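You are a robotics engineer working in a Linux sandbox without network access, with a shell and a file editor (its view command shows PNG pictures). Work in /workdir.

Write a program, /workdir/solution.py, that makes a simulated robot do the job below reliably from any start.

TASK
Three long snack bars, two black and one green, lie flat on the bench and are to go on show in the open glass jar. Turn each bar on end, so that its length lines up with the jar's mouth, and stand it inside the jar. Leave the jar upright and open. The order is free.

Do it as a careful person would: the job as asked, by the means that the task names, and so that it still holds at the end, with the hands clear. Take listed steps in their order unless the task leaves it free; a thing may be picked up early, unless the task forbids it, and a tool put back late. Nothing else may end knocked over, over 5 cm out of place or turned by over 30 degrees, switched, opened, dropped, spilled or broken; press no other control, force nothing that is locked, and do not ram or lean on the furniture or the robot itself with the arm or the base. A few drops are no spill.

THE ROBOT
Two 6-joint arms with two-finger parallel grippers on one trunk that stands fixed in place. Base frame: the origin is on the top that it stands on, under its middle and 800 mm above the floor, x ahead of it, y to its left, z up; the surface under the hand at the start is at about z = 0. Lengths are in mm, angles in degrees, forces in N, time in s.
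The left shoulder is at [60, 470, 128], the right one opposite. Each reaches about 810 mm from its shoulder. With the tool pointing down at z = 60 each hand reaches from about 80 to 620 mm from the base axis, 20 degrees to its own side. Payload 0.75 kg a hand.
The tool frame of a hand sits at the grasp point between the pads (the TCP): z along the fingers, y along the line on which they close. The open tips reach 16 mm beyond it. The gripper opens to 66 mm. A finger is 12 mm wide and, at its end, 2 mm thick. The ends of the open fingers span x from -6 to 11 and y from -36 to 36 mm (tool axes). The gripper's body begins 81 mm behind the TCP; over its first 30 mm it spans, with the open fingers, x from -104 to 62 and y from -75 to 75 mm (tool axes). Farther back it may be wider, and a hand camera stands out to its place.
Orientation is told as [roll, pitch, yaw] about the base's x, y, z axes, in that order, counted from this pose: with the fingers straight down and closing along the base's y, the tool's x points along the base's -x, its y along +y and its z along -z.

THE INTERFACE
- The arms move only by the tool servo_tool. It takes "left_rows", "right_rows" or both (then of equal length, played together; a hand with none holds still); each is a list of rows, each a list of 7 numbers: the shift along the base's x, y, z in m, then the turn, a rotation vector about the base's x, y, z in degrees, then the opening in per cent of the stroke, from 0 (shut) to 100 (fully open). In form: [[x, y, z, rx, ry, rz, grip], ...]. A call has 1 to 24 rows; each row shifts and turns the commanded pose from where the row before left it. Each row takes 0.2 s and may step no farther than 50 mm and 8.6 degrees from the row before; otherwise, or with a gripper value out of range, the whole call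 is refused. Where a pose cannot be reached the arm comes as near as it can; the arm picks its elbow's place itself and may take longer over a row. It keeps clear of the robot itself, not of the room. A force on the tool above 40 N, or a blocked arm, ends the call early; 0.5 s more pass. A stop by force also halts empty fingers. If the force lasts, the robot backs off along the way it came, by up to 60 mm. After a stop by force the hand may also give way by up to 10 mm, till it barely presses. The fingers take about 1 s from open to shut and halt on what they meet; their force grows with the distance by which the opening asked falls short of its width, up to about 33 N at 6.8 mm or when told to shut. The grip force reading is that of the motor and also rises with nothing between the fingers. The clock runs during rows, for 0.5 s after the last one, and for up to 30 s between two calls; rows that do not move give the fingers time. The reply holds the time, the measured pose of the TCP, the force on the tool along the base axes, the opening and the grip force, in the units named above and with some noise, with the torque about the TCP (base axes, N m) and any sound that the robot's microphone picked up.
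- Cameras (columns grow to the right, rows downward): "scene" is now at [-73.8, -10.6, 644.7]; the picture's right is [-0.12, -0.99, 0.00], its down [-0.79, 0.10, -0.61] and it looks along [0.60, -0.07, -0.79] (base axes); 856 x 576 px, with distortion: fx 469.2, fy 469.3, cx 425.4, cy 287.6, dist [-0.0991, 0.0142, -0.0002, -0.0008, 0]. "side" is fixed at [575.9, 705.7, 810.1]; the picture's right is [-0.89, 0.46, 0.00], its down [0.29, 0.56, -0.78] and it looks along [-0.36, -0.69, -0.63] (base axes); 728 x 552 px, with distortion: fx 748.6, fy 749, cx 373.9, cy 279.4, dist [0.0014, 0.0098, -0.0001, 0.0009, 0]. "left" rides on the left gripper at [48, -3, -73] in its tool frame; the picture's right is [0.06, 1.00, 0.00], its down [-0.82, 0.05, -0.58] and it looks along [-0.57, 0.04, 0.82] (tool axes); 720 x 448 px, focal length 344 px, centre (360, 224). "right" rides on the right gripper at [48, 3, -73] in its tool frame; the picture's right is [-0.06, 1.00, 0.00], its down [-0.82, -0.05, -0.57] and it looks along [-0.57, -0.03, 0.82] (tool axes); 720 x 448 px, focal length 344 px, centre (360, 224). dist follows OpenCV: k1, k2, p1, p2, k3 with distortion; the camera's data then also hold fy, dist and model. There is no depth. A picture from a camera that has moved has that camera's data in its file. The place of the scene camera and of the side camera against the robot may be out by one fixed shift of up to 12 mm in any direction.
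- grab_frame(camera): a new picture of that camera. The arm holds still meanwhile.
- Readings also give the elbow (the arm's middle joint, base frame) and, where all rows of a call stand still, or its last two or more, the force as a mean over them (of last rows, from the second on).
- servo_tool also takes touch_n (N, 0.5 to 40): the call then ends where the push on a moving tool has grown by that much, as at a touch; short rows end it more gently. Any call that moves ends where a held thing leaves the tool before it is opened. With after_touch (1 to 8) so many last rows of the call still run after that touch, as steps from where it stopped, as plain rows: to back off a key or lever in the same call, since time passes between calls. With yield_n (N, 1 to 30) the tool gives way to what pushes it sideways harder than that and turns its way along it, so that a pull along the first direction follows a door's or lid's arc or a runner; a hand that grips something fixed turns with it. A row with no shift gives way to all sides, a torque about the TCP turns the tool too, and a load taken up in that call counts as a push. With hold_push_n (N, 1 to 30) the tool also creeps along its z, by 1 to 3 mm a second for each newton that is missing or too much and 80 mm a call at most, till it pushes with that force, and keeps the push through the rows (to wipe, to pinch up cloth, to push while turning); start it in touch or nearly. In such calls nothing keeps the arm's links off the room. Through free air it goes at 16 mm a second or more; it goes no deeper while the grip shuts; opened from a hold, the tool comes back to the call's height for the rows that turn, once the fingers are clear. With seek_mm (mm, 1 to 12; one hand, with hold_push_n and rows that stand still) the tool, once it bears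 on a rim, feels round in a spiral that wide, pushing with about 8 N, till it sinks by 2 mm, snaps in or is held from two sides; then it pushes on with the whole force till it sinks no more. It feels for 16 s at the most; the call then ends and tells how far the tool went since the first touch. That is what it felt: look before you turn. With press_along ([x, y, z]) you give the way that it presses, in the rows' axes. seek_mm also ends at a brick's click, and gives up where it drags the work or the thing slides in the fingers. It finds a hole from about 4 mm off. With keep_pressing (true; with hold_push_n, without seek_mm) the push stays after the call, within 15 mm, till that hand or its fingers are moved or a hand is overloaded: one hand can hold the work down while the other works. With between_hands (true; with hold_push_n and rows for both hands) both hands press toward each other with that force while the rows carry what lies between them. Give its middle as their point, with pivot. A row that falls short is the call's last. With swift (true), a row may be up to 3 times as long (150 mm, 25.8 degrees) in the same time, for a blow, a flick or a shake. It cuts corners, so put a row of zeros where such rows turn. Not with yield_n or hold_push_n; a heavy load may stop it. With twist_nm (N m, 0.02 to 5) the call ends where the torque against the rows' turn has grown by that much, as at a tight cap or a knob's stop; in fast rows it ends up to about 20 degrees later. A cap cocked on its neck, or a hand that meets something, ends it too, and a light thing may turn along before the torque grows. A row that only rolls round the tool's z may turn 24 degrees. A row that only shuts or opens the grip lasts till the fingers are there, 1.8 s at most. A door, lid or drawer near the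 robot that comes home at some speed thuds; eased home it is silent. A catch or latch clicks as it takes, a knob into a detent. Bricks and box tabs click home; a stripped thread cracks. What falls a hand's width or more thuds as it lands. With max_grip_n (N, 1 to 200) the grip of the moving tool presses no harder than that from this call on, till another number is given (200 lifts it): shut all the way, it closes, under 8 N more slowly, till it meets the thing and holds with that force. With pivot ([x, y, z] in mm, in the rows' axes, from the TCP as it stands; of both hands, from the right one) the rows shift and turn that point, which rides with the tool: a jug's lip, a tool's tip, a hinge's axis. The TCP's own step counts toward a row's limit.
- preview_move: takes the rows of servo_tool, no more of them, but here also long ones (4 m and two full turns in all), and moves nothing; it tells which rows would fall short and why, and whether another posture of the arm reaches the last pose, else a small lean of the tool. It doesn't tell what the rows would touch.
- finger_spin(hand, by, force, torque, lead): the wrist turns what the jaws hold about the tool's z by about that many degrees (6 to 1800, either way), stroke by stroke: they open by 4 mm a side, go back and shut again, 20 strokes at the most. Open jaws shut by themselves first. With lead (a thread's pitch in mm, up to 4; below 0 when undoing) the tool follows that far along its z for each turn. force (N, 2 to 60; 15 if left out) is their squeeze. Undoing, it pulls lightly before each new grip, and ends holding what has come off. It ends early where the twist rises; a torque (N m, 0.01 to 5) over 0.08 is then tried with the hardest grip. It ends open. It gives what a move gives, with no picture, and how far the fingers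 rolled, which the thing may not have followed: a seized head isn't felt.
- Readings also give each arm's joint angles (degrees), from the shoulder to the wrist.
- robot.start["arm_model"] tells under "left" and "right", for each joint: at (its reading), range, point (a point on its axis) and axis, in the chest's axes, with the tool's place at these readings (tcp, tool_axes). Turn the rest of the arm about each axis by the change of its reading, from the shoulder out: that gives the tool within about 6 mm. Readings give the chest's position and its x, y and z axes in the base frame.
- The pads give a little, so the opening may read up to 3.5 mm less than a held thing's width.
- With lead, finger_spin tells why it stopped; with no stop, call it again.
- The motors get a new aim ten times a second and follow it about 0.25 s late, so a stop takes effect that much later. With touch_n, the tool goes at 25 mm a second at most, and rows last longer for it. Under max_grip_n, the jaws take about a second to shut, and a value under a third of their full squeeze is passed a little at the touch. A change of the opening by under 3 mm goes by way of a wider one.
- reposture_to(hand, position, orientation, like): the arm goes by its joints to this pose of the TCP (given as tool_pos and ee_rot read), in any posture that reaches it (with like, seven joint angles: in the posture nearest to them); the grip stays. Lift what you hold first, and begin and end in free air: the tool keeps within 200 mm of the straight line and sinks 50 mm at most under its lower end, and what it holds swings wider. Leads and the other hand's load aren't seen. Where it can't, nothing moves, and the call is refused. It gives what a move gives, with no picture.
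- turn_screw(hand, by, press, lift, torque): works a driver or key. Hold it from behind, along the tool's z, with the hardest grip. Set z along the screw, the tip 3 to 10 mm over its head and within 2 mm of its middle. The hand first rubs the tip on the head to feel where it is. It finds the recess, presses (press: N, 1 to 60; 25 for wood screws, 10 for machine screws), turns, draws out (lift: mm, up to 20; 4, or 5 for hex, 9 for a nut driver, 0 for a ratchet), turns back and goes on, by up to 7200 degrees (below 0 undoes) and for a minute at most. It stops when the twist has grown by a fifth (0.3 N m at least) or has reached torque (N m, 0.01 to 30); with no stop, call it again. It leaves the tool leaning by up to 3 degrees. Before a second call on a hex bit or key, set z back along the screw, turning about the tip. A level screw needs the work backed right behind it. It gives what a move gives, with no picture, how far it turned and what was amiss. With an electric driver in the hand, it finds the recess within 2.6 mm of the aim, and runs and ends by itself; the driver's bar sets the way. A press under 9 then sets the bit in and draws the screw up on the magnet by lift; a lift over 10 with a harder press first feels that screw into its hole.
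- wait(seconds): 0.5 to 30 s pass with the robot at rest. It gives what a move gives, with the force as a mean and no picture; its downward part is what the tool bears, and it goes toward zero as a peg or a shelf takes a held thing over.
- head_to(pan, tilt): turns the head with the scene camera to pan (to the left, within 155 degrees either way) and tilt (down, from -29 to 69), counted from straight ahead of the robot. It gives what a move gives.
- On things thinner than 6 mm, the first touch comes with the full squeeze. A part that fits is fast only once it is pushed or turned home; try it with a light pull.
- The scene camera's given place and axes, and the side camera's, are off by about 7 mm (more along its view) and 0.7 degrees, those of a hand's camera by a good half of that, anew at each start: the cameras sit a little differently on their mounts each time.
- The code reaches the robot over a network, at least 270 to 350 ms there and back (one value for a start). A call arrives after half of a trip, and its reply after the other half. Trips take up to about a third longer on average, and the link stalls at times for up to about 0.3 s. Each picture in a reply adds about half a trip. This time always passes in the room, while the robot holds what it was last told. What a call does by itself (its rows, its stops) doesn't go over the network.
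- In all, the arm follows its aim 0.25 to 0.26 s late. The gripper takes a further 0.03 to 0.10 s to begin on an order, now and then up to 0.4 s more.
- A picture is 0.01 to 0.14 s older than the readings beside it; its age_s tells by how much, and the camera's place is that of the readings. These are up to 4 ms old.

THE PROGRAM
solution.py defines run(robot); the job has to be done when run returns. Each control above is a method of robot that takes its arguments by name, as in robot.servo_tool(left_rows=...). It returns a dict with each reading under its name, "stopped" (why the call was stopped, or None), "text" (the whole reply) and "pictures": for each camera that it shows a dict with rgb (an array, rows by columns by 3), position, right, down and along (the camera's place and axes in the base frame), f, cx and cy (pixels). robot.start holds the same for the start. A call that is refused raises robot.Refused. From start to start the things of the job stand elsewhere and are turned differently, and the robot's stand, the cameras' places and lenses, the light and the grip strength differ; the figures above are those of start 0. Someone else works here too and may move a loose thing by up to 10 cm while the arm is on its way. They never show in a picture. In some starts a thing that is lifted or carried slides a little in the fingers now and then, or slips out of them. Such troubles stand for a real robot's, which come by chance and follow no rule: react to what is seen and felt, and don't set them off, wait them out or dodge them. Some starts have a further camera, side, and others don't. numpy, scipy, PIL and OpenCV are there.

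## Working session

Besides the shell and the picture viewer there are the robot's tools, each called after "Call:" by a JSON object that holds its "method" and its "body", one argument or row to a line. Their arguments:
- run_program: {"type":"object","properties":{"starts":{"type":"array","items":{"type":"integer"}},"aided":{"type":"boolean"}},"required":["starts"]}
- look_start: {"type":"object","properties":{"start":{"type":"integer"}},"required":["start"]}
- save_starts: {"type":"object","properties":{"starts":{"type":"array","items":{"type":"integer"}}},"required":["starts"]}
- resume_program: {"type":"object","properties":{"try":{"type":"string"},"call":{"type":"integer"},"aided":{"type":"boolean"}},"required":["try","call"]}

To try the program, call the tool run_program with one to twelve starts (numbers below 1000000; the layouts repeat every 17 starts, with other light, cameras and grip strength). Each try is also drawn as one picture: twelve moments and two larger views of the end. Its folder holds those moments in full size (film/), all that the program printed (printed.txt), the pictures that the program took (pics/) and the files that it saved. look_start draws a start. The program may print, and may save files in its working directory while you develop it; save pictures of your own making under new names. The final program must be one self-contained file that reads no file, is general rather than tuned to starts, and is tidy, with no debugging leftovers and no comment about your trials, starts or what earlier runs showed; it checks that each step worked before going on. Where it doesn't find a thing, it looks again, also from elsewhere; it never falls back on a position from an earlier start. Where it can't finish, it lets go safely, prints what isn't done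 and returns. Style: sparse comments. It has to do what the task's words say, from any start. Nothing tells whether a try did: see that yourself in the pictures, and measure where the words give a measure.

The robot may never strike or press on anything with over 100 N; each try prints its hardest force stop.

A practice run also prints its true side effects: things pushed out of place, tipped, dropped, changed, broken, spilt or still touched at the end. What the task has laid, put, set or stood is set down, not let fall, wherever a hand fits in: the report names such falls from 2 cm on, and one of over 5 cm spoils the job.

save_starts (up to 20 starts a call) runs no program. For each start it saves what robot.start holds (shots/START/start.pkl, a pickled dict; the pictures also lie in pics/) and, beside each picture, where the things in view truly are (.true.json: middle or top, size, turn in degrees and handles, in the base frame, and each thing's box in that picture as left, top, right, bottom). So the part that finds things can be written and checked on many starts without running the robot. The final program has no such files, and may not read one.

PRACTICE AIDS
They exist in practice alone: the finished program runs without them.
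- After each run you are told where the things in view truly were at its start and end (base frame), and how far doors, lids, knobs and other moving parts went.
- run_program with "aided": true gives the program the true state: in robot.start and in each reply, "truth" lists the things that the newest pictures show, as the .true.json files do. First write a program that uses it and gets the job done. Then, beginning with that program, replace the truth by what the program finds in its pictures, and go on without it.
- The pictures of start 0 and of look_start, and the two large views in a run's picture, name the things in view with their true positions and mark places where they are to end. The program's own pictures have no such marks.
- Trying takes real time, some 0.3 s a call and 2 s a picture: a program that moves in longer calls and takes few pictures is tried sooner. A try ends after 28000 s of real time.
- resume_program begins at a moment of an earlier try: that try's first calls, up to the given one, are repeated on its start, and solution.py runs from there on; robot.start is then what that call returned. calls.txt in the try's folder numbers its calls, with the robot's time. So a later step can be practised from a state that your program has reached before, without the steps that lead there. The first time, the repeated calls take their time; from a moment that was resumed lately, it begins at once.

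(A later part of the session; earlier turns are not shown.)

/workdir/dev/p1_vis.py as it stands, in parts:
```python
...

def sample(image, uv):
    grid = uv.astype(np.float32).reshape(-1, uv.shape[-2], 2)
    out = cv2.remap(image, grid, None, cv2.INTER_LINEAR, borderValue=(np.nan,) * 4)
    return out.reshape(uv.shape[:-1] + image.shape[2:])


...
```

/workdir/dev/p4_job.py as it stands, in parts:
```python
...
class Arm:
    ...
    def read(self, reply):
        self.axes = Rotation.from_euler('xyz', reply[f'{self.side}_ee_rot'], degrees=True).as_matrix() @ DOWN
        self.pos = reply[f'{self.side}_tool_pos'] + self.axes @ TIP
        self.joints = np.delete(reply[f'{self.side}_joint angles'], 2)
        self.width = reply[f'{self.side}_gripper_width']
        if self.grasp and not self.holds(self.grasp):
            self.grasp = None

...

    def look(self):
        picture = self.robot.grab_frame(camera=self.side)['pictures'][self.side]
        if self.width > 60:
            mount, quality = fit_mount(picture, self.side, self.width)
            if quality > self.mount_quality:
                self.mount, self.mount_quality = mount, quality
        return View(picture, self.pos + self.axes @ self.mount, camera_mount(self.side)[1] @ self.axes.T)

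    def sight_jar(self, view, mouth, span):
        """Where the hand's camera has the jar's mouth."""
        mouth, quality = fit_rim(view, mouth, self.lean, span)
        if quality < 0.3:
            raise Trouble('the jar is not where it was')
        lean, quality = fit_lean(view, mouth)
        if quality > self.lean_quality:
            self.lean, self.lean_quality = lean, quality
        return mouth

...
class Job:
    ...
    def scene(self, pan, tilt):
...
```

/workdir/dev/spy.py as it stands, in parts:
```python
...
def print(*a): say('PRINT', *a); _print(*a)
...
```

```bash
cd /workdir; sed -n 830,1230p solution.py
```

```text
HEAD_POSES = [(0, 62), (-25, 55), (25, 55)]
ROUNDS = 30


class Job:
    def __init__(self, robot):
        self.robot = robot
        self.arms = {side: Arm(robot, side) for side in SIGN}
        self.room = Room(np.where((GRID[..., 0] > 520) | (np.abs(GRID[..., 1]) > 640), 450, 170))
        self.heights = self.stack = self.head = self.eye = self.trying = None
        self.scene_fix = np.zeros(4)
        self.inside, self.failed = [], []
        self.shares = Counter()  # what the jar last showed of each colour
        self.upright = False
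        self.squeeze = 0  # how far the hand may reach into the margin round low things

    def missing(self):
        return list((WANTED - Counter(self.inside)).elements())

    def holder(self):
        return next((arm for arm in self.arms.values() if arm.grasp), None)

    def failures(self, side, what, centre, direction):
        """How often this arm has failed at this very move."""
        count = np.zeros(np.broadcast_shapes(centre.shape, direction.shape)[:-1])
        for old_side, old_what, old_centre, old_direction in self.failed:
            if old_side == side and old_what == what:
                count += (norm(centre - old_centre) < 20) & (norm(direction - old_direction) < 0.3)
        return count

    def park(self):
        for arm in self.arms.values():
            over_jar = self.room.jar is not None and norm(flat(arm.pos - self.room.jar)) < JAR_OUT
            height = JAR_TOP + 135 if over_jar else 130
            if arm.pos[2] < height - 20:
                arm.go(flat(arm.pos) + height * UP, step=20)
            if np.abs(arm.joints - HOME).max() > 12:
                arm.travel(self.room, HOME)

    # ------------------------------------------------------------ looking

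    def scene(self, pan, tilt):
        if (pan, tilt) != self.head:
            self.robot.head_to(pan=pan, tilt=tilt)
            self.head = pan, tilt
        view = View(self.robot.grab_frame(camera='scene')['pictures']['scene'])
        fix, quality = fit_scene_camera(view)
        if quality > 0.6:
            self.scene_fix = fix
        view.pos, view.axes = view.pos + self.scene_fix[:3], view.axes @ turn(2, self.scene_fix[3]).T
        self.eye = view.pos
        return view

    def bars_in(self, view, jar, hidden=False):
        """The bars on the bench; a poor likeness will do for a missing one where the bench was bare."""
        glassy = view.cover(jar_points(jar), 3).astype(np.float32)
        bars = []
        for rating, bar in find_bars(view, hidden):
            if self.inside and sample(glassy, view.project(bar_points(bar))).mean() > 0.6:
                continue
            lacking = self.missing().count(bar.colour) > [other.colour for other in bars].count(bar.colour)
            new = self.heights is not None and not self.heights[cell_of(bar.centre)]
            if rating > 0.7 or rating > 0.5 and lacking and new:
                bars.append(bar)
        return bars

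    def survey(self):
        """Finds the jar, the bars on the bench and the room that is left round them."""
        for head in HEAD_POSES:
            view = self.scene(*head)
            jar, quality = find_jar(view)
            self.upright = quality > 0.45
            if self.upright:
                break
        else:
            raise Trouble('the jar is not to be seen standing')
        bars = self.bars_in(view, jar)
        heights = height_map(view, jar, bars, bool(self.inside))
        if self.heights is None:
            self.heights = heights
        heights = np.maximum(heights, self.heights)
        shrunk = ndimage.grey_erosion(heights, footprint=disc(self.squeeze / CELL))
        self.room = Room(np.where(heights > 75, heights, shrunk), jar, bars)

    def look_over(self, target):
        """The bars that a hand's camera finds round a place on the bench."""
        poses = placed(overview(), flat(target), turn(2, AZIMUTHS))
        merit = np.array([np.minimum(self.room.margin(side, poses, 25), 10) for side in SIGN])
        if merit.max() < 0:
            return []
        j, k = np.unravel_index((merit - np.abs(wrap(AZIMUTHS)) / 50 - 99 * (merit < 0)).argmax(), merit.shape)
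        arm = list(self.arms.values())[j]
        arm.grip(STROKE)
        arm.travel(self.room, inverse(arm.side, poses.pos[k, 0], poses.axes[k, 0]))
        view = arm.look()
        bars = self.bars_in(view, self.room.jar, arm.fingers_in(view))
        self.park()
        return bars

    def search(self):
        """Looks for bars with the head turned, then with the hands: behind the jar and all over the bench."""
        jar = self.room.jar
        for head in HEAD_POSES[1:]:
            bars = self.bars_in(self.scene(*head), jar)
            if bars:
                return bars
        targets = [(x, y, 0) for y in (150, -150, 420, -420) for x in (200, 420)]
        for target in np.array([jar + 130 * unit(flat(jar - self.eye)), *targets]):
            bars = self.look_over(target)
            if bars:
                return self.look_over(bars[0].centre) or bars
        return []

    # ------------------------------------------------------------ choosing

    def entries(self):
        """For each arm and each direction of the stack: what it costs to go in so, and the extra tilt."""
        count = min(len(self.inside), 2)
        costs = {}
        for side in SIGN:
            margin = np.array([np.min([way_in_margin(self.room, side, AZIMUTHS, k, extra) for k in range(count, 3)], 0)
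                               for extra in STEEP])
            cost = np.where(margin > 0, np.array(STEEP)[:, None] / 3 + np.maximum(12 - margin, 0) / 2, np.inf)
            cost += 20 * self.failures(side, 'stand', self.room.jar, heading(AZIMUTHS))
            if self.inside:
                cost += (wrap(AZIMUTHS - self.stack) / 5) ** 2
            costs[side] = cost.min(0), np.take(STEEP, cost.argmin(0))
        return costs

    def choose(self):
        """Bars with the arm that is to stand them and their axes for a pinch where they lie, the best first."""
        room, entries = self.room, self.entries()
        pinches, cost = {}, np.zeros((len(room.bars), 2, len(AZIMUTHS)))
        for (i, bar), (j, side) in itertools.product(enumerate(room.bars), enumerate(SIGN)):
            axes = flipped(bar)
            margin = PINCH.margin(room, side, bar.centre, axes, bar)
            failures = self.failures(side, PINCH, bar.centre, axes[..., 0])
            price = np.where((margin > 0) & (failures < 2), np.maximum(8 - margin, 0) + 10 * failures, np.inf)
            pinches[i, j] = axes[price.argmin()] if price.min() < 20 else None
            cost[i, j] = entries[side][0] + min(price.min(), 20)
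        if not self.inside:
            self.stack = AZIMUTHS[cost.min(1).sum(0).argmin()]
            cost += (wrap(AZIMUTHS - self.stack) / 5) ** 2
        cost = cost.min(2)
        order = sorted(np.ndindex(cost.shape), key=lambda ij: cost[ij])
        return [(room.bars[i], list(SIGN)[j], pinches[i, j]) for i, j in order if np.isfinite(cost[i, j])]

    def spots_for(self, side, bar):
        """Free places in plain view from which this arm can pinch a bar, and how good they are."""
        centres, axes = staging_spots()
        body = place(np.outer(np.linspace(-55, 55, 5), EX), centres, axes)
        gap = self.room.distance(body, [bar]).min(-1) - 40
        sight = np.min([self.room.distance(body + t * (self.eye - body), [bar]) for t in (0.1, 0.17, 0.24)], (0, -1))
        free = (gap > 0) & (sight > 10) & (self.failures(side, PINCH, centres, axes[..., 0]) == 0)
        centres, axes = centres[free], axes[free]
        margin = np.minimum(np.minimum(PINCH.margin(self.room, side, centres, axes, bar), gap[free]), 25)
        good = margin > min(8, margin.max(initial=0) / 2)
        return centres[good], axes[good], margin[good]

    def best_spot(self, side, grasp, spots, bar, start, start_axes):
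        """The merit, middle and axes of the spot that is best reached with this hold."""
        centres, axes, merit = spots
        if not len(centres):
            return None
        centres, axes, merit = np.tile(centres, (2, 1)), np.concatenate([axes, axes @ turn(2, 180)]), np.tile(merit, 2)
        margin = grasp.level().margin(self.room, side, centres, axes, bar)
        spin = np.abs(wrap(azimuth(axes[..., 0]) - azimuth(start_axes[:, 0])))
        merit = merit + np.minimum(margin, 15) - norm(centres - start) / 25 - spin / 30
        merit[(margin < 2) | (self.failures(side, 'lay', centres, axes[..., 0]) > 0)] = -np.inf
        k = merit.argmax()
        return (merit[k], centres[k], axes[k]) if np.isfinite(merit[k]) else None

    def plan_shift(self, bar, to_side):
        """How to move a bar to where an arm can pinch it: the arm, its grasp and the bar's axes and goal."""
        spots = self.spots_for(to_side, bar)
        plans = []
        for side in SIGN:
            grasps = []
            for grasp in LIFTS:
                for axes, margin in zip(flipped(bar), grasp.margin(self.room, side, bar.centre, flipped(bar), bar)):
                    if margin > 0 and not self.failures(side, grasp, bar.centre, axes[:, 0]):
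                        grasps.append((1.5 * min(margin, 12) - grasp.cost, grasp, axes))
            for merit, grasp, axes in sorted(grasps, key=lambda g: -g[0])[:4]:
                spot = self.best_spot(side, grasp, spots, bar, bar.centre, axes)
                if spot:
                    plans.append((merit + spot[0], side, grasp, axes, spot[1:]))
        return max(plans, key=lambda plan: plan[0])[1:] if plans else None

    def plan_drag(self, bar):
        """How to slide a hemmed-in bar into the open: the arm, its touch, the bar's axes and the shift."""
        shifts = np.concatenate([length * ring(16) for length in (45, 90)])
        outline = place(mirrored(np.linspace([-60, 15, 0], [60, 15, 0], 9)), bar.centre, bar.axes)
        gaps = self.room.distance(outline + np.linspace(0, shifts, 7)[..., None, :], [bar])
        shifts = shifts[(gaps >= np.minimum(gaps[0], 12) - 1).all((0, 2))]
        if not len(shifts):
            return None
        ends = bar.centre + shifts
        room_after = np.max([grasp.margin(self.room, side, ends, axes, bar)
                             for grasp in LIFTS if grasp.cost < 3 for side in SIGN for axes in flipped(bar)], 0)
        merit = 2 * np.clip(room_after, 0, 25) - norm(ends - 280 * EX) / 10 - norm(shifts) / 20
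        plans = []
        for side, grasp, axes in itertools.product(SIGN, DRAGS, flipped(bar)):
            margin = grasp.margin_down(self.room, side, bar.centre, axes, bar)
            if margin > 0 and not self.failures(side, grasp, bar.centre, axes[:, 0]):
                margin = np.minimum(margin, grasp.margin_up(self.room, side, ends, axes, bar))
                plans += [(merit[k] + 1.5 * min(margin[k], 12) - grasp.cost, side, grasp, axes, shifts[k])
                          for k in np.flatnonzero(margin > 0)]
        return max(plans, key=lambda plan: plan[0])[1:] if plans else None

    # ------------------------------------------------------------ handling

    def sight_bar(self, arm, bar, end_on):
        """Where the hand's camera has the bar, and how well it fits."""
        view = arm.look()
        seen, quality = fit_bar(view, bar, [46, 46, 28, 8, 9, 13], FROM_BEHIND if end_on else FROM_ABOVE, 60000)
        if end_on:
            return seen, quality
        if quality < 0.5:
            raised = bar._replace(centre=bar.centre + 7 * UP)
            seen, quality = fit_bar(view, raised, [40, 40, 12, 0, 0, 20], ON_EDGE, 20000)
            seen = seen._replace(centre=seen.centre - 7 * UP)
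        return seen._replace(axes=turn(2, azimuth(seen.axes[:, 0]))), quality

    def reach(self, arm, bar, axes, grasp):
        """Looks at a bar from close by and brings the fingers to it."""
        self.trying = arm.side, grasp, bar.centre, axes[:, 0]
        planned, hand = placed(grasp.poses, bar.centre, axes)
        arm.bar = bar._replace(axes=axes)
        arm.grip(STROKE)
        arm.travel(self.room, inverse(arm.side, planned[0], hand[0]))
        arm.settle(planned[1], hand[1], 8, 20)
        seen, quality = self.sight_bar(arm, arm.bar, grasp.end_on)
        pos, hand = placed(grasp.poses, seen.centre, seen.axes)
        # An offset that shows a second time is the arm's own error.
        if quality < 0.5 or norm(pos[3] - planned[3]) > (42 if self.failures(*self.trying) else 30):
            raise Trouble(f'the {bar.colour} bar is not where it was')
        if grasp.opening < STROKE:
            arm.grip(grasp.opening)
        arm.settle(pos[2], hand[2], 4)
        if grasp.end_on:
            seen, quality = fit_bar(arm.look(), seen, [9, 9, 7, 4, 5, 5], FROM_BEHIND, 8000)
            if quality < 0.5:
                raise Trouble(f'the {bar.colour} bar is not where it was')
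            arm.settle(placed(grasp.poses, seen.centre, seen.axes).pos[3], hand[3], 2.5, 8)
        else:
            arm.touch_down(pos[3], hand[3], 8)

    def drag(self, arm, bar, axes, grasp, shift):
        """Slides a bar over the bench with the shut fingers on its back."""
        self.reach(arm, bar, axes, grasp)
        self.failed.append(self.trying)  # counts only if the bar is found in the same place again
        arm.send(np.zeros((8, 6)), hold_push_n=4)
        arm.go(arm.pos + shift, step=4, hold_push_n=4, press_along=[0, 0, -1])
        arm.go(arm.pos + 110 * UP, step=20)

    def take(self, arm, bar, axes, grasp):
        """Grips a bar and lifts it."""
        self.reach(arm, bar, axes, grasp)
        arm.grip(0)
        if not arm.holds(grasp):
            arm.go(arm.pos + 14 * UP)
            arm.grip(grasp.opening)
            raise Trouble(f'the fingers missed the {bar.colour} bar')
        arm.grasp = grasp
        self.room.bars = [other for other in self.room.bars if other is not bar]
        arm.go(arm.pos + 110 * UP, step=20)
        arm.check_hold()

    def lay(self, arm, centre, axes):
        """Sets the held bar down; one that stands on its edge is then nudged from both sides to tip it flat."""
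        self.trying = arm.side, 'lay', centre, axes[:, 0]
        grasp = arm.grasp.level()
        pos, hand = placed(grasp.poses, centre, axes)
        arm.travel(self.room, inverse(arm.side, pos[3] + 110 * UP, hand[3]))
        arm.settle(pos[3] + 50 * UP, hand[3], 6, 20)
        arm.touch_down(pos[3], hand[3], 14)
        on_edge = arm.width < BAR_WIDTH - 3
        arm.grip(40 if on_edge else 56)
        if on_edge:
            start = arm.pos + 15 * UP
            for push in (0, 26, -26, -14):
                arm.settle(start + push * axes[:, 1], hand[3], 3, 6)
        arm.go(arm.pos + 120 * UP)

    def put_down(self, arm):
        """Lays the held bar where it can be taken anew, or else back where it was."""
        entries = self.entries()
        for side in sorted(SIGN, key=lambda side: entries[side][0].min()):
            spot = self.best_spot(arm.side, arm.grasp, self.spots_for(side, None), None, arm.bar.centre, arm.bar.axes)
            if spot:
                return self.lay(arm, *spot[1:])
        self.lay(arm, arm.bar.centre, arm.bar.axes)

    def stand(self, arm):
        """Brings the pinched bar over the jar and stands it inside."""
        cost, extra = self.entries()[arm.side]
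        k = (cost + (wrap(AZIMUTHS - self.stack) / 5) ** 2).argmin()
        if not np.isfinite(cost[k]):
            return self.put_down(arm)
        self.trying = arm.side, 'stand', self.room.jar, heading(AZIMUTHS[k])
        slot, mouth, axes = min(len(self.inside), 2), self.room.jar + JAR_TOP * UP, turn(2, AZIMUTHS[k])
        pos, hand = placed(way_in(slot, extra[k]), mouth, axes)
        arm.travel(self.room, inverse(arm.side, pos[0], hand[0]))
        arm.settle(pos[0], hand[0], 10, 20)
        view = arm.look()
        droop = fit_droop(view, arm.pos + arm.axes @ PINCH.load.pos, arm.axes @ PINCH.load.axes)
        return self.lower(arm, placed(way_in(slot, extra[k], droop), np.zeros(3), axes), arm.sight_jar(view, mouth, 34))

    def lower(self, arm, way, mouth):
        """Lowers the bar into the jar by sight, lets go and sees that it is in."""
        try:
            for i, within, step, span in ((1, 4, 20, 22), (2, 4, 10, 15), (3, 2.5, 10, 15)):
                for _ in range(2):
                    expected, pos, hand = arm.aim(way, i, mouth)
                    arm.settle(pos, hand, within, step)
                    mouth = arm.sight_jar(arm.look(), expected, span)
                    if norm(mouth - expected) < 12:
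                        break
            mouth, pos, hand = arm.aim(way, 4, mouth)
            arm.go(0.4 * arm.pos + 0.6 * pos, hand, 8)
            arm.go(pos, hand, 5)
        except Trouble as trouble:
            if arm.grasp:
                raise
            print(trouble)
        # After a slip, only a gain in its colour shows that the bar has come down inside.
        colour = arm.bar.colour
        least = 0.02 + (0 if arm.grasp else self.shares[colour])
        arm.grip(BAR_WIDTH + 5)
        for i, step, opening in ((3, 10, BAR_WIDTH + 5), (1, 25, BAR_WIDTH + 5), (0, 25, STROKE)):
            if i == 0 or arm.pos[2] < mouth[2] + way.pos[i, 2]:
                mouth, pos, hand = arm.aim(way, i, mouth)
                arm.opening = opening
                arm.go(pos, hand, step)
        view = arm.look()
        self.shares = contents(view, fit_rim(view, mouth, arm.lean, 15)[0], arm.lean)
        if self.shares[colour] < least:
            raise Trouble(f'the {colour} bar is not to be seen in the jar')
        self.inside.append(colour)

    def fetch(self):
        """Stands a bar in the jar, or moves one to where it can be pinched."""
        for bar, side, axes in self.choose():
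            if axes is not None:
                self.take(self.arms[side], bar, axes, PINCH)
                return self.stand(self.arms[side])
            plan = self.plan_shift(bar, side)
            if plan:
                side, grasp, axes, spot = plan
                self.take(self.arms[side], bar, axes, grasp)
                return self.lay(self.arms[side], *spot)
        for bar in self.room.bars:
            plan = self.plan_drag(bar)
            if plan:
                side, grasp, axes, shift = plan
                return self.drag(self.arms[side], bar, axes, grasp, shift)
        self.squeeze += 6
        raise Trouble('no way was found to take a bar')

    def step(self):
        """Takes stock and makes the next move; returns True when none is left."""
        self.park()
        self.survey()
        arm = self.holder()
        if arm:
            return self.stand(arm) if arm.grasp is PINCH else self.put_down(arm)
        if self.missing() and not self.room.bars:
            self.room.bars = self.search()
        if not self.room.bars or self.squeeze > 12:
            return True
        return self.fetch()

    def leave(self):
        """Puts back what is still held and clears the hands away."""
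        arm = self.holder()
        if arm:
            self.lay(arm, arm.bar.centre, arm.bar.axes)
        self.park()
        return True

    def repeat(self, move, rounds):
        for _ in range(rounds):
            self.trying = None
            try:
                if move():
                    return
            except (Trouble, self.robot.Refused) as trouble:
                print(trouble)
                if self.trying:
                    self.failed.append(self.trying)


def run(robot):
    job = Job(robot)
    job.repeat(job.step, ROUNDS)
    job.repeat(job.leave, 3)
    if job.missing():
        print('Not done: these bars are not in the jar:', ', '.join(job.missing()))
    if not job.upright:
        print('Not done: the jar was not seen standing upright.')
```

```bash
cd /workdir; ls runs/034_start2015 runs/034_start2015/pics | head -80; cat dev/pic.py; grep -n "" runs/034_start2015/calls.txt | sed -n 60,200p | cut -c1-150
```

```text
runs/034_start2015:
calls.txt
film
film.png
pics
printed.txt
solution.py

runs/034_start2015/pics:
000_left.json
000_left.png
000_right.json
000_right.png
000_scene.json
000_scene.png
000_side.json
000_side.png
003_scene.json
003_scene.png
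009_right.json
009_right.png
013_right.json
013_right.png
017_scene.json
017_scene.png
023_right.json
023_right.png
026_right.json
026_right.png
035_right.json
035_right.png
039_right.json
039_right.png
044_right.json
044_right.png
048_right.json
048_right.png
057_right.json
057_right.png
061_scene.json
061_scene.png
066_right.json
066_right.png
070_right.json
070_right.png
080_right.json
080_right.png
083_right.json
083_right.png
087_right.json
087_right.png
090_right.json
090_right.png
095_scene.json
095_scene.png
100_right.json
100_right.png
105_right.json
105_right.png
109_right.json
109_right.png
112_right.json
112_right.png
119_right.json
119_right.png
123_scene.json
123_scene.png
130_left.json
130_left.png
148_scene.json
148_scene.png
152_right.json
152_right.png
156_right.json
156_right.png
163_right.json
163_right.png
167_scene.json
167_scene.png
171_right.json
import json,cv2,numpy as np
def pic(run,name):
    d=f'/workdir/runs/{run}/pics/{name}'; j=json.load(open(d+'.json'))
    j['rgb']=cv2.imread(d+'.png')[:,:,::-1].copy(); return j
60:60 183.0 s servo_tool
61:61 183.4 s grab_frame
62:62 191.9 s servo_tool
63:63 192.2 s grab_frame
64:64 198.9 s servo_tool
65:65 199.9 s servo_tool
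66:66 201.0 s servo_tool
67:67 201.3 s grab_frame
68:68 206.5 s servo_tool
69:69 206.9 s grab_frame
70:70 211.4 s servo_tool
71:71 217.2 s servo_tool
72:72 218.8 s servo_tool
73:73 219.2 s grab_frame
74:74 235.4 s servo_tool
75:75 237.3 s servo_tool
76:76 238.3 s servo_tool
77:77 238.7 s grab_frame
78:78 246.0 s servo_tool
79:79 247.1 s servo_tool
80:80 248.1 s servo_tool
81:81 248.6 s grab_frame
82:82 255.3 s servo_tool
83:83 256.6 s servo_tool
84:84 257.7 s servo_tool
85:85 258.1 s grab_frame
86:86 264.4 s servo_tool
87:87 264.8 s grab_frame
88:88 269.2 s servo_tool
89:89 270.8 s servo_tool
90:90 272.6 s servo_tool
91:91 274.2 s servo_tool
92:92 276.2 s servo_tool
93:93 277.7 s servo_tool
94:94 278.1 s grab_frame
95:95 286.8 s servo_tool
96:96 288.5 s servo_tool
97:97 288.8 s grab_frame
98:98 302.9 s servo_tool
99:99 308.9 s servo_tool
100:100 309.9 s servo_tool
101:101 311.6 s servo_tool
102:102 312.6 s servo_tool
103:103 313.0 s grab_frame
104:104 317.4 s servo_tool
105:105 318.4 s servo_tool
106:106 319.5 s servo_tool
107:107 323.2 s servo_tool
108:108 325.6 s servo_tool
109:109 329.2 s servo_tool
110:110 331.2 s servo_tool
111:111 334.9 s servo_tool
112:112 336.8 s servo_tool
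113:113 338.3 s servo_tool
114:114 343.2 s servo_tool
115:115 344.7 s servo_tool
116:116 346.7 s servo_tool
117:117 348.0 s servo_tool
118:118 352.2 s servo_tool
119:119 352.6 s grab_frame
120:120 364.1 s servo_tool
121:121 369.0 s servo_tool
122:122 370.6 s servo_tool
123:123 371.0 s grab_frame
124:124 376.6 s servo_tool
125:125 377.6 s servo_tool
126:126 378.0 s grab_frame
127:127 381.1 s servo_tool
128:128 382.1 s servo_tool
129:129 384.5 s servo_tool
130:130 386.6 s servo_tool
131:131 392.2 s servo_tool
132:132 393.5 s servo_tool
133:133 393.8 s grab_frame
134:134 406.8 s servo_tool
135:135 408.5 s servo_tool
136:136 409.0 s grab_frame
137:137 425.7 s servo_tool
138:138 428.1 s servo_tool
139:139 429.2 s servo_tool
140:140 429.6 s grab_frame
141:141 438.6 s servo_tool
142:142 439.7 s servo_tool
143:143 440.8 s servo_tool
144:144 441.1 s grab_frame
145:145 451.6 s servo_tool
146:146 453.9 s servo_tool
147:147 454.2 s grab_frame
148:148 469.4 s servo_tool
149:149 470.7 s servo_tool
150:150 471.8 s servo_tool
151:151 472.1 s grab_frame
152:152 479.1 s servo_tool
153:153 480.2 s servo_tool
154:154 480.7 s grab_frame
155:155 487.4 s servo_tool
156:156 488.5 s servo_tool
157:157 488.8 s grab_frame
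158:158 494.0 s servo_tool
159:159 495.0 s servo_tool
160:160 496.1 s servo_tool
161:161 496.4 s grab_frame
162:162 501.5 s servo_tool
163:163 503.1 s servo_tool
164:164 505.2 s servo_tool
165:165 506.8 s servo_tool
166:166 508.7 s servo_tool
167:167 509.9 s servo_tool
168:168 510.3 s grab_frame
169:169 518.6 s servo_tool
170:170 519.7 s servo_tool
171:171 520.1 s grab_frame
```

```bash
cd /workdir; python3 - <<'E'
import cv2,glob,numpy as np,os
fs=sorted(f for f in glob.glob('runs/034_start2015/pics/*.png') if 'scene' not in f and '000' not in os.path.basename(f))
print(len(fs))
ims=[]
for f in fs:
    im=cv2.resize(cv2.imread(f),(300,187),interpolation=cv2.INTER_AREA)
    cv2.putText(im,os.path.basename(f)[:-4],(3,14),0,0.5,(0,0,255),1)
    ims.append(im)
while len(ims)%6: ims.append(0*ims[0])
cv2.imwrite('/tmp/sheet.png',np.vstack([np.hstack(ims[i:i+6]) for i in range(0,len(ims),6)]))
E
```

```text
31
```

View /tmp/sheet.png

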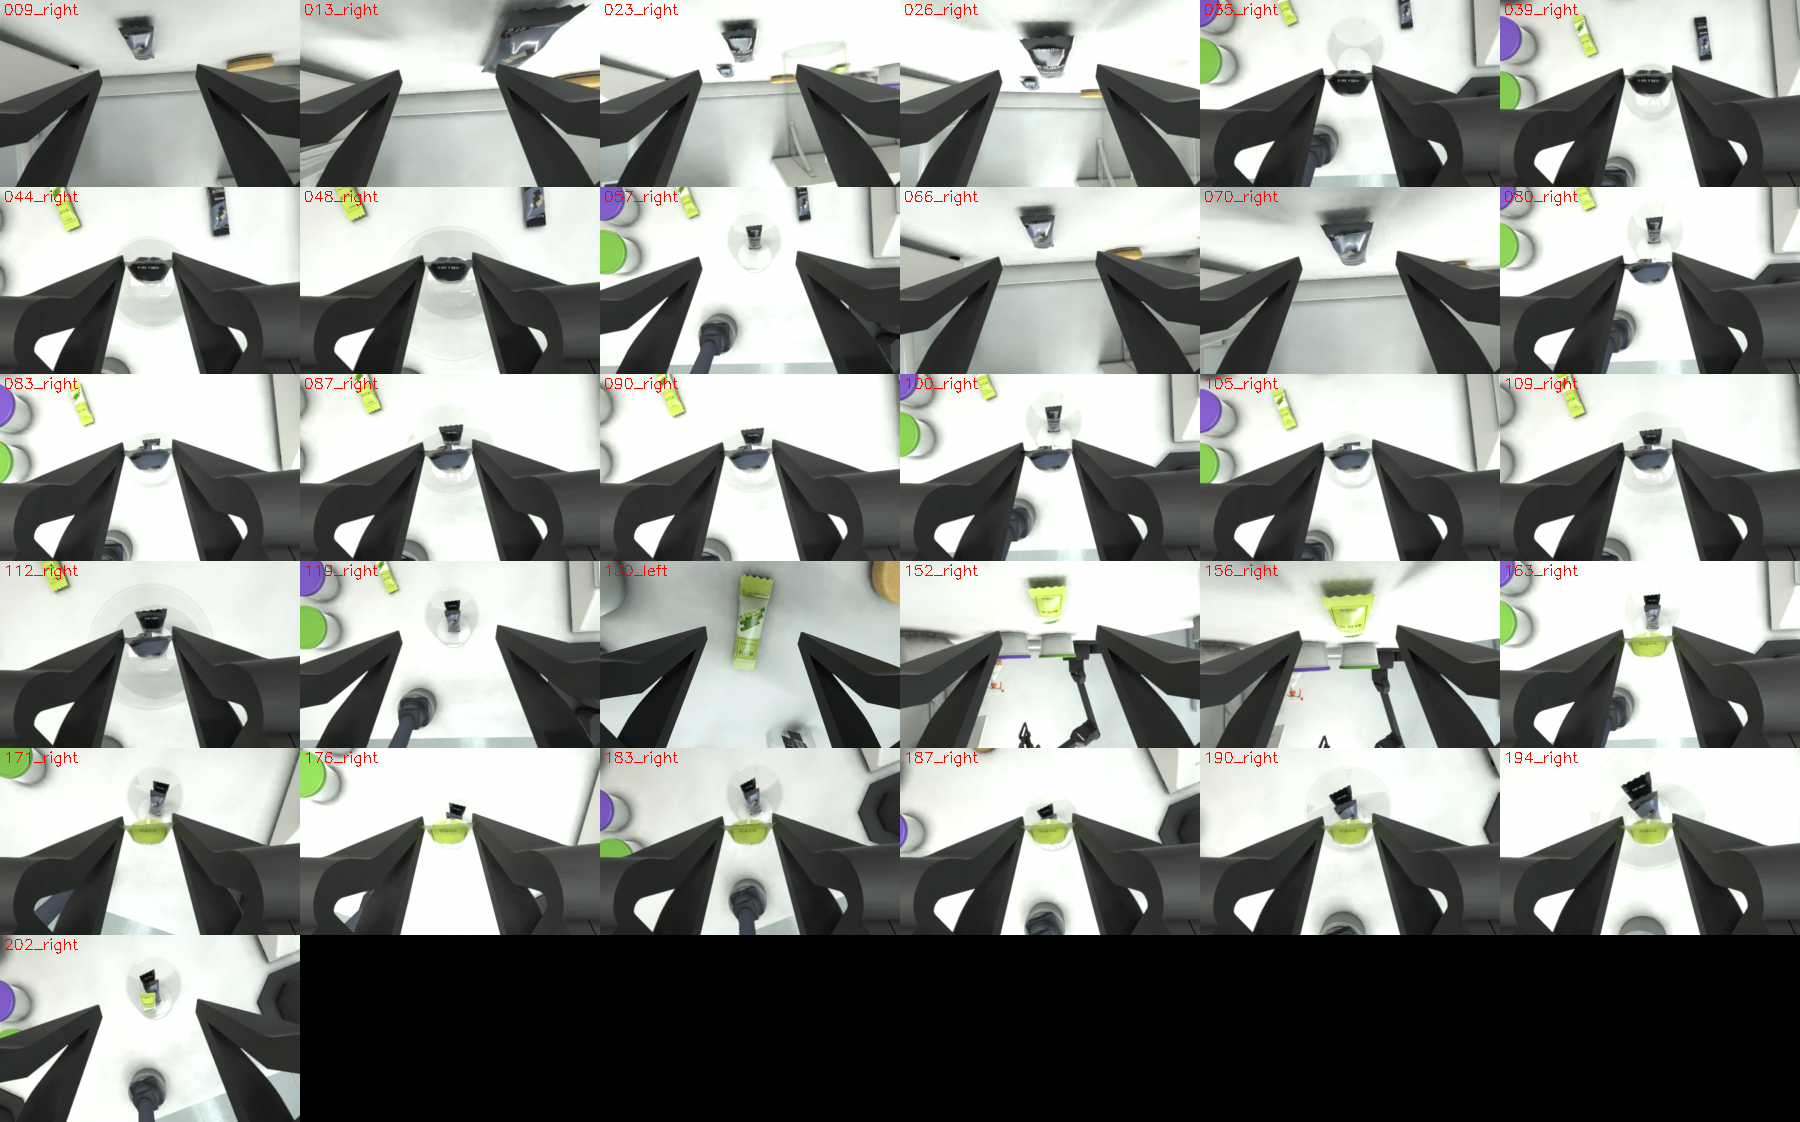

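```bash
cd /workdir; python3 - <<'E'
import cv2,glob,numpy as np,os
for run in ('034_start2015','031_start2005','034_start2012'):
  fs=sorted(f for f in glob.glob(f'runs/{run}/pics/*.png') if 'scene' not in f and '000' not in os.path.basename(f))
  print(run)
  for f in fs:
    im=cv2.imread(f)
    print(' ',os.path.basename(f)[:-4], 'sat all %.2f any %.2f'%((im.min(2)>252).mean(),(im.max(2)>253).mean()), 'finger %.1f'%im[330:400,10:60].mean(), 'mean %.0f'%im.mean())
E
```

```text
034_start2015
  009_right sat all 0.00 any 0.00 finger 128.7 mean 144
  013_right sat all 0.08 any 0.12 finger 132.0 mean 155
  023_right sat all 0.28 any 0.33 finger 142.2 mean 172
  026_right sat all 0.25 any 0.28 finger 161.1 mean 175
  035_right sat all 0.07 any 0.17 finger 62.3 mean 152
  039_right sat all 0.05 any 0.14 finger 63.6 mean 153
  044_right sat all 0.18 any 0.30 finger 62.4 mean 164
  048_right sat all 0.04 any 0.15 finger 58.6 mean 161
  057_right sat all 0.25 any 0.36 finger 202.9 mean 173
  066_right sat all 0.03 any 0.10 finger 136.3 mean 162
  070_right sat all 0.05 any 0.11 finger 127.2 mean 159
  080_right sat all 0.33 any 0.37 finger 66.4 mean 160
  083_right sat all 0.37 any 0.41 finger 69.8 mean 166
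  087_right sat all 0.28 any 0.38 finger 64.0 mean 168
  090_right sat all 0.42 any 0.47 finger 68.3 mean 170
  100_right sat all 0.31 any 0.36 finger 66.1 mean 160
  105_right sat all 0.21 any 0.29 finger 65.9 mean 160
  109_right sat all 0.17 any 0.27 finger 63.4 mean 164
  112_right sat all 0.00 any 0.03 finger 57.8 mean 159
  119_right sat all 0.07 any 0.19 finger 197.2 mean 169
  130_left sat all 0.00 any 0.00 finger 215.0 mean 146
  152_right sat all 0.19 any 0.27 finger 120.0 mean 173
  156_right sat all 0.13 any 0.18 finger 115.1 mean 170
  163_right sat all 0.39 any 0.41 finger 68.6 mean 165
  171_right sat all 0.08 any 0.20 finger 59.2 mean 160
  176_right sat all 0.48 any 0.49 finger 70.2 mean 173
  183_right sat all 0.00 any 0.00 finger 58.5 mean 139
  187_right sat all 0.20 any 0.31 finger 66.4 mean 159
  190_right sat all 0.06 any 0.17 finger 62.6 mean 162
  194_right sat all 0.38 any 0.47 finger 65.6 mean 170
  202_right sat all 0.08 any 0.19 finger 143.6 mean 168
031_start2005
  009_left sat all 0.13 any 0.25 finger 100.7 mean 156
  013_left sat all 0.18 any 0.29 finger 102.2 mean 167
  021_left sat all 0.15 any 0.32 finger 49.7 mean 143
  024_left sat all 0.06 any 0.32 finger 51.7 mean 142
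  027_left sat all 0.24 any 0.36 finger 48.8 mean 147
  030_left sat all 0.00 any 0.30 finger 41.6 mean 140
  040_left sat all 0.24 any 0.42 finger 123.6 mean 166
  050_left sat all 0.00 any 0.34 finger 102.8 mean 173
  059_left sat all 0.12 any 0.40 finger 89.9 mean 173
  086_left sat all 0.18 any 0.28 finger 108.1 mean 164
  089_left sat all 0.04 any 0.23 finger 112.1 mean 158
  096_left sat all 0.21 any 0.35 finger 50.6 mean 145
  098_left sat all 0.22 any 0.34 finger 52.0 mean 144
  105_left sat all 0.23 any 0.37 finger 51.2 mean 147
  111_left sat all 0.03 any 0.27 finger 47.5 mean 146
  113_left sat all 0.29 any 0.41 finger 54.4 mean 155
  116_left sat all 0.00 any 0.21 finger 42.7 mean 138
  119_left sat all 0.11 any 0.34 finger 44.3 mean 147
  127_left sat all 0.28 any 0.48 finger 117.3 mean 174
  134_left sat all 0.08 any 0.39 finger 44.3 mean 162
  156_left sat all 0.00 any 0.19 finger 89.4 mean 152
  159_left sat all 0.01 any 0.23 finger 97.0 mean 158
  167_left sat all 0.17 any 0.34 finger 49.8 mean 150
  172_left sat all 0.01 any 0.26 finger 46.5 mean 140
  175_left sat all 0.25 any 0.37 finger 53.1 mean 148
  177_left sat all 0.34 any 0.41 finger 52.3 mean 150
  183_left sat all 0.17 any 0.35 finger 49.2 mean 151
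  185_left sat all 0.27 any 0.42 finger 53.5 mean 155
  189_left sat all 0.26 any 0.41 finger 54.0 mean 154
  191_left sat all 0.21 any 0.37 finger 49.9 mean 151
  193_left sat all 0.38 any 0.46 finger 50.9 mean 158
  199_left sat all 0.10 any 0.30 finger 48.2 mean 143
  201_left sat all 0.00 any 0.29 finger 47.9 mean 141
  204_left sat all 0.21 any 0.37 finger 49.0 mean 147
  207_left sat all 0.02 any 0.34 finger 43.4 mean 140
  214_left sat all 0.30 any 0.45 finger 127.2 mean 169
034_start2012
  009_right sat all 0.00 any 0.00 finger 97.9 mean 140
  013_right sat all 0.00 any 0.00 finger 91.5 mean 127
  024_right sat all 0.00 any 0.00 finger 38.1 mean 146
  027_right sat all 0.13 any 0.30 finger 46.2 mean 165
  033_right sat all 0.00 any 0.00 finger 38.9 mean 155
  037_right sat all 0.00 any 0.06 finger 39.7 mean 158
  046_right sat all 0.00 any 0.15 finger 92.5 mean 170
  057_right sat all 0.05 any 0.15 finger 133.4 mean 151
  060_right sat all 0.02 any 0.03 finger 124.0 mean 138
  069_right sat all 0.01 any 0.19 finger 40.9 mean 155
  074_right sat all 0.00 any 0.00 finger 38.3 mean 147
  077_right sat all 0.00 any 0.00 finger 36.9 mean 148
  081_right sat all 0.00 any 0.16 finger 39.4 mean 159
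  089_right sat all 0.00 any 0.11 finger 106.2 mean 169
  098_left sat all 0.00 any 0.12 finger 35.0 mean 168
  122_right sat all 0.00 any 0.00 finger 94.9 mean 133
  125_right sat all 0.00 any 0.00 finger 96.8 mean 134
  135_right sat all 0.00 any 0.00 finger 37.7 mean 145
  138_right sat all 0.09 any 0.25 finger 44.4 mean 165
  143_right sat all 0.00 any 0.13 finger 40.5 mean 158
  147_right sat all 0.00 any 0.00 finger 37.0 mean 148
  154_right sat all 0.00 any 0.08 finger 98.5 mean 167
```

```bash
cd /workdir; cat > solution.py <<'E'
import numpy as np
def run(robot):
    for i in range(10):
        im = robot.grab_frame(camera='right')['pictures']['right']['rgb']
        print('sat %.2f finger %.1f' % ((im.min(2) > 252).mean(), im[330:400, 10:60].mean()))
E
```

```text
(no output)
```

Call:
{"method": "resume_program", "body": {
  "try": "034_start2015",
  "call": 86
}}

```text
start 2015: the program ran to its end; ended at 266 s after 10 calls; force stops 0; side effects: sesame bar is still touched; picture: runs/035_start2015/film.png
truly, at the start (base frame, mm): sesame bar middle [187.0, -222.0, 10.0], turned 98.0 degrees; glass storage jar middle [213.0, -105.0, 82.0], turned 18.0 degrees; pea stick pack middle [394.0, 85.0, 10.0], turned 109.0 degrees; sesame bar middle [390.0, -298.0, 10.0], turned -86.0 degrees; sweet scoop middle [300.0, 413.0, 21.0], turned 2.0 degrees; purple tub lid middle [370.0, 278.0, 64.0], turned -90.0 degrees; green tub lid middle [230.0, 278.0, 64.0], turned -90.0 degrees; tongs middle [326.0, 640.0, 15.0], turned 0.0 degrees; spray bottle trigger middle [404.0, 800.0, 225.0], turned to -0.0 degrees (shut 0.0, open 20.0); tub with the purple lid middle [370.0, 278.0, 33.0], turned -90.0 degrees; tub with the green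 lid middle [230.0, 278.0, 33.0], turned -90.0 degrees; shop scale middle [370.0, -580.0, 210.0], turned -90.0 degrees; spray bottle middle [440.0, 800.0, 135.0], turned 0.0 degrees; steel mixing bowl middle [580.0, 308.0, 40.0], turned -90.0 degrees; shop scale tare button middle [226.0, -640.0, 64.0], slid to -0.0 (shut 0.0, open 2.0)
truly, at the end (base frame, mm): sesame bar middle [242.0, -112.0, 67.0], turned -90.0 degrees; glass storage jar middle [213.0, -111.0, 82.0], turned 17.0 degrees; pea stick pack middle [394.0, 85.0, 10.0], turned 109.0 degrees; sesame bar middle [211.0, -110.0, 127.0], turned 92.0 degrees; sweet scoop middle [300.0, 413.0, 21.0], turned 2.0 degrees; purple tub lid middle [370.0, 278.0, 64.0], turned -90.0 degrees; green tub lid middle [230.0, 278.0, 64.0], turned -90.0 degrees; tongs middle [326.0, 640.0, 15.0], turned 0.0 degrees; spray bottle trigger middle [404.0, 800.0, 225.0], turned to -0.0 degrees (shut 0.0, open 20.0); tub with the purple lid middle [370.0, 278.0, 33.0], turned -90.0 degrees; tub with the green lid middle [230.0, 278.0, 33.0], turned -90.0 degrees; lid middle [550.0, -30.0, 13.0], turned -90.0 degrees; spray bottle middle [440.0, 800.0, 135.0], turned 0.0 degrees; steel mixing bowl middle [580.0, 308.0, 40.0], turned -90.0 degrees
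truly, parts that move: spray bottle trigger turns from 0 (shut) to 20 (open) degrees: -0 at the start, -0 to -0 on the way, -0 at the end; shop scale tare button slides from 0 (shut) to 2 (open) mm: -0 at the start, -0 to -0 on the way, -0 at the end; power key of the label printer slides from 0 (shut) to 2 (open) mm: -0 at the start, -0 to -0 on the way, -0 at the end
sat 0.00 finger 56.7
sat 0.00 finger 57.8
sat 0.00 finger 57.1
sat 0.00 finger 56.6
sat 0.13 finger 60.6
sat 0.00 finger 58.3
sat 0.02 finger 58.9
sat 0.00 finger 57.1
sat 0.44 finger 65.4
sat 0.05 finger 59.6
```

```bash
cd /workdir; cp dev/final_v2.py solution.py; cat dev/build.sh
```

```text
cd /workdir/dev; cat p0_head.py p1_vis.py p2_scene.py p3_plan.py p4_job.py > main.py
if [ "$1" = final ]; then cp main.py ../solution.py; else cat main.py spy.py $2 > ../solution.py; fi
```

```bash
cd /workdir; python3 - <<'E'
import cv2,glob,numpy as np,os
for run in sorted(glob.glob('runs/03[14]_*')):
  out=[]
  for cam in ('scene','left','right'):
    v=[(cv2.imread(f).min(2)>252).mean() for f in sorted(glob.glob(f'{run}/pics/*_{cam}.png'))]
    out.append('%s n=%2d med %.2f max %.2f'%(cam,len(v),np.median(v),max(v)))
  print(run[5:],' | '.join(out))
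v=[(cv2.imread(f).min(2)>252).mean() for f in sorted(glob.glob('shots/*/pics/*scene.png'))]
print(len(v),np.round(np.sort(v)[-15:],2))
E
grep -n "grab_frame" dev/p*.py; cat dev/spy.py | head -60
```

```text
031_start2000 scene n= 8 med 0.00 max 0.00 | left n= 2 med 0.00 max 0.00 | right n=24 med 0.00 max 0.00
031_start2001 scene n= 6 med 0.00 max 0.00 | left n= 1 med 0.00 max 0.00 | right n=23 med 0.00 max 0.00
031_start2002 scene n= 9 med 0.00 max 0.00 | left n= 1 med 0.00 max 0.00 | right n=17 med 0.00 max 0.00
031_start2003 scene n= 8 med 0.00 max 0.00 | left n=26 med 0.00 max 0.00 | right n= 1 med 0.03 max 0.03
031_start2004 scene n= 7 med 0.00 max 0.00 | left n= 2 med 0.00 max 0.00 | right n=23 med 0.00 max 0.00
031_start2005 scene n=13 med 0.00 max 0.00 | left n=37 med 0.17 max 0.38 | right n= 1 med 0.00 max 0.00
031_start2006 scene n= 8 med 0.00 max 0.00 | left n= 2 med 0.00 max 0.00 | right n=24 med 0.00 max 0.00
031_start2007 scene n= 8 med 0.00 max 0.00 | left n=23 med 0.00 max 0.00 | right n= 3 med 0.00 max 0.00
031_start2008 scene n= 9 med 0.00 max 0.00 | left n= 2 med 0.00 max 0.00 | right n=26 med 0.00 max 0.00
034_start2009 scene n= 9 med 0.00 max 0.00 | left n= 2 med 0.00 max 0.00 | right n=26 med 0.00 max 0.00
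034_start2010 scene n= 7 med 0.00 max 0.00 | left n= 2 med 0.00 max 0.00 | right n=24 med 0.00 max 0.00
034_start2011 scene n= 8 med 0.00 max 0.00 | left n= 3 med 0.00 max 0.00 | right n=23 med 0.00 max 0.00
034_start2012 scene n= 6 med 0.00 max 0.00 | left n= 2 med 0.00 max 0.00 | right n=22 med 0.00 max 0.13
034_start2013 scene n=12 med 0.00 max 0.00 | left n= 2 med 0.00 max 0.00 | right n=30 med 0.00 max 0.01
034_start2014 scene n=10 med 0.00 max 0.00 | left n= 2 med 0.00 max 0.01 | right n=26 med 0.00 max 0.00
034_start2015 scene n=10 med 0.00 max 0.00 | left n= 2 med 0.00 max 0.00 | right n=31 med 0.17 max 0.48
034_start2016 scene n= 7 med 0.00 max 0.00 | left n=24 med 0.00 max 0.00 | right n= 1 med 0.00 max 0.00
77 [0.   0.   0.   0.   0.   0.   0.   0.   0.   0.   0.   0.   0.   0.
 0.03]
dev/p4_job.py:82:        picture = self.robot.grab_frame(camera=self.side)['pictures'][self.side]
dev/p4_job.py:160:        view = View(self.robot.grab_frame(camera='scene')['pictures']['scene'])


# ================= development only
import builtins, pickle, time, traceback
LOG = []
_out = open('out.txt', 'w')
np.set_printoptions(suppress=True, precision=1, linewidth=200)
_print = builtins.print
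def say(*a): _print(f'[{len(CALLS)}]', *a, file=_out, flush=True)
def print(*a): say('PRINT', *a); _print(*a)
CALLS = []
STATE = {}
def things(r): return [t for t in r.get('truth', []) if t['name'] in ('sesame bar', 'pea stick pack', 'glass storage jar')]
def brief(r): return [(t['name'][:3], [round(v) for v in t['centre']], round(t['yaw'] + 90) % 180, t.get('tilt')) for t in things(r)]
class Spy:
    def __init__(s, rb): s.rb = rb; s.start = rb.start; s.Refused = rb.Refused; s.n = 0
    def __getattr__(s, name):
        def f(**kw):
            r = getattr(s.rb, name)(**kw)
            slim = {k: v for k, v in r.items() if k not in ('pictures', 'text')}
            slim['pictures'] = {c: {k: v for k, v in p.items() if k != 'rgb'} for c, p in r.get('pictures', {}).items()}
            CALLS.append((name, kw, slim))
            for c, p in r.get('pictures', {}).items():
                cv2.imwrite(f'my_{len(CALLS):03d}_{c}.png', p['rgb'][:, :, ::-1]); STATE['pic'] = len(CALLS); STATE['r'] = r
            if r.get('stopped'): say('STOP', 'touch' if 'as much as was asked' in r['stopped'] else r['stopped'])
            return r
        return f
def spy(obj, name, after=None, before=None):
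    get = (lambda: obj[name]) if isinstance(obj, dict) else (lambda: getattr(obj, name))
    f = get()
    def g(*a, **k):
        if before: before(*a, **k)
        r = f(*a, **k)
        if after: after(r, *a, **k)
        return r
    if isinstance(obj, dict): obj[name] = g
    else: setattr(obj, name, g)
def _bar(r, view, bar, span, parts, tries=0):
    if tries == 1000: return
    end_on = parts is FROM_BEHIND
    b, q = r; LOG.append(('bar', STATE['pic'], view.pos, view.axes, tuple(bar), tuple(b), q, end_on))
    say('  fit_bar', (b.centre - bar.centre) @ bar.axes, rotvec(bar.axes.T @ b.axes), round(q, 2), 'EDGE' if parts is ON_EDGE else '')
def _jar(r, view, mouth, axes, span, tries=0):
    axes = axes @ turn(2, STATE['job'].stack)
    LOG.append(('jar', STATE['pic'], view.pos, view.axes, mouth, axes, (r[0], axes, r[1])))
    say('  fit_jar', (r[0] - mouth) @ axes, round(r[1], 2), injar(axes))
def injar(axes):
    T = things(STATE['r']); J = [t for t in T if t['name'].startswith('gl')]
    if not J: return ''
    J = flat(np.array(J[0]['centre'])); az = azimuth(axes[:, 0]); A = turn(2, az); STATE['axes'] = axes
    return [(((np.array(t['centre']) - J) @ A).round().astype(int).tolist(), round(wrap(t['yaw'] + 90 - az, 180)), t['tilt']) for t in T if not t['name'].startswith('gl') and norm(flat(t['centre'] - J)) < 100 and t['centre'][2] > 25]
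def _survey(r, job):
    STATE['job'] = job
    say('SURVEY', job.room.jar, [(b.colour[0], *b.centre[:2].round().astype(int).tolist(), round(float(azimuth(b.axes[:, 0])) % 180)) for b in job.room.bars], 'inside', len(job.inside))
    if 'truth' in STATE['r']: say('  truth', brief(STATE['r']), injar(STATE['axes']) if 'axes' in STATE else '')
    LOG.append(('survey', STATE['pic'], job.room.jar, [tuple(b) for b in job.room.bars], job.heights.astype('f2'), job.scene_fix))
def _settle(r, arm, pos, axes, within, step=0):
    F = CALLS[-1][2][arm.side + '_force']
    if norm(arm.pos - pos) > within or norm(np.array(F)) > 22: say('  settle', arm.pos - pos, rotvec(arm.axes @ axes.T), F)
def _grip(r, arm, opening):
```

```bash
cd /workdir/dev; python3 - <<'E'
p='p4_job.py'; s=open(p).read()
old="""    def look(self):
        picture = self.robot.grab_frame(camera=self.side)['pictures'][self.side]
"""
new="""    def look(self):
        # The exposure varies from picture to picture, and glass vanishes where the bench burns out.
        pictures = []
        while len(pictures) < 5 and min(map(burnt_out, pictures), default=1) > 0.1:
            pictures.append(self.robot.grab_frame(camera=self.side)['pictures'][self.side])
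        picture = min(pictures, key=burnt_out)
"""
assert old in s; s=s.replace(old,new)
s=s.replace("'the jar is not where it was'","'the jar is not seen where it was'").replace("bar is not where it was'","bar is not seen where it was'")
open(p,'w').write(s)
p='p1_vis.py'; s=open(p).read()
old="def sample(image, uv):"
new="""def burnt_out(picture):
    return (picture['rgb'].min(2) > 252).mean()


def sample(image, uv):"""
assert s.count(old)==1; s=s.replace(old,new); open(p,'w').write(s)
E
sh build.sh final; cd ..; diff dev/final_v2.py solution.py; python3 -c "import solution"; cat runs/034_start2013/printed.txt; python3 - <<'E'
import cv2,glob,numpy as np,os
fs=sorted(f for f in glob.glob('runs/034_start2013/pics/*.png') if '000' not in os.path.basename(f))
print(len(fs))
ims=[]
for f in fs:
    im=cv2.resize(cv2.imread(f),(280,175),interpolation=cv2.INTER_AREA)
    cv2.putText(im,os.path.basename(f)[:-4],(3,14),0,0.5,(0,0,255),1)
    ims.append(im)
while len(ims)%7: ims.append(0*ims[0])
cv2.imwrite('/tmp/sheet.png',np.vstack([np.hstack(ims[i:i+7]) for i in range(0,len(ims),7)]))
E
```

```text
122a123,126
> def burnt_out(picture):
>     return (picture['rgb'].min(2) > 252).mean()
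> 
> 
798c802,806
<         picture = self.robot.grab_frame(camera=self.side)['pictures'][self.side]
---
>         # The exposure varies from picture to picture, and glass vanishes where the bench burns out.
>         pictures = []
>         while len(pictures) < 5 and min(map(burnt_out, pictures), default=1) > 0.1:
>             pictures.append(self.robot.grab_frame(camera=self.side)['pictures'][self.side])
>         picture = min(pictures, key=burnt_out)
809c817
<             raise Trouble('the jar is not where it was')
---
>             raise Trouble('the jar is not seen where it was')
1066c1074
<             raise Trouble(f'the {bar.colour} bar is not where it was')
---
>             raise Trouble(f'the {bar.colour} bar is not seen where it was')
1073c1081
<                 raise Trouble(f'the {bar.colour} bar is not where it was')
---
>                 raise Trouble(f'the {bar.colour} bar is not seen where it was')
the green bar is not where it was
the right arm stopped: stopped in row 6 (right hand): the held thing left the tool; the commanded pose is now the measured one
the black bar is not where it was
the black bar is not where it was
41
```

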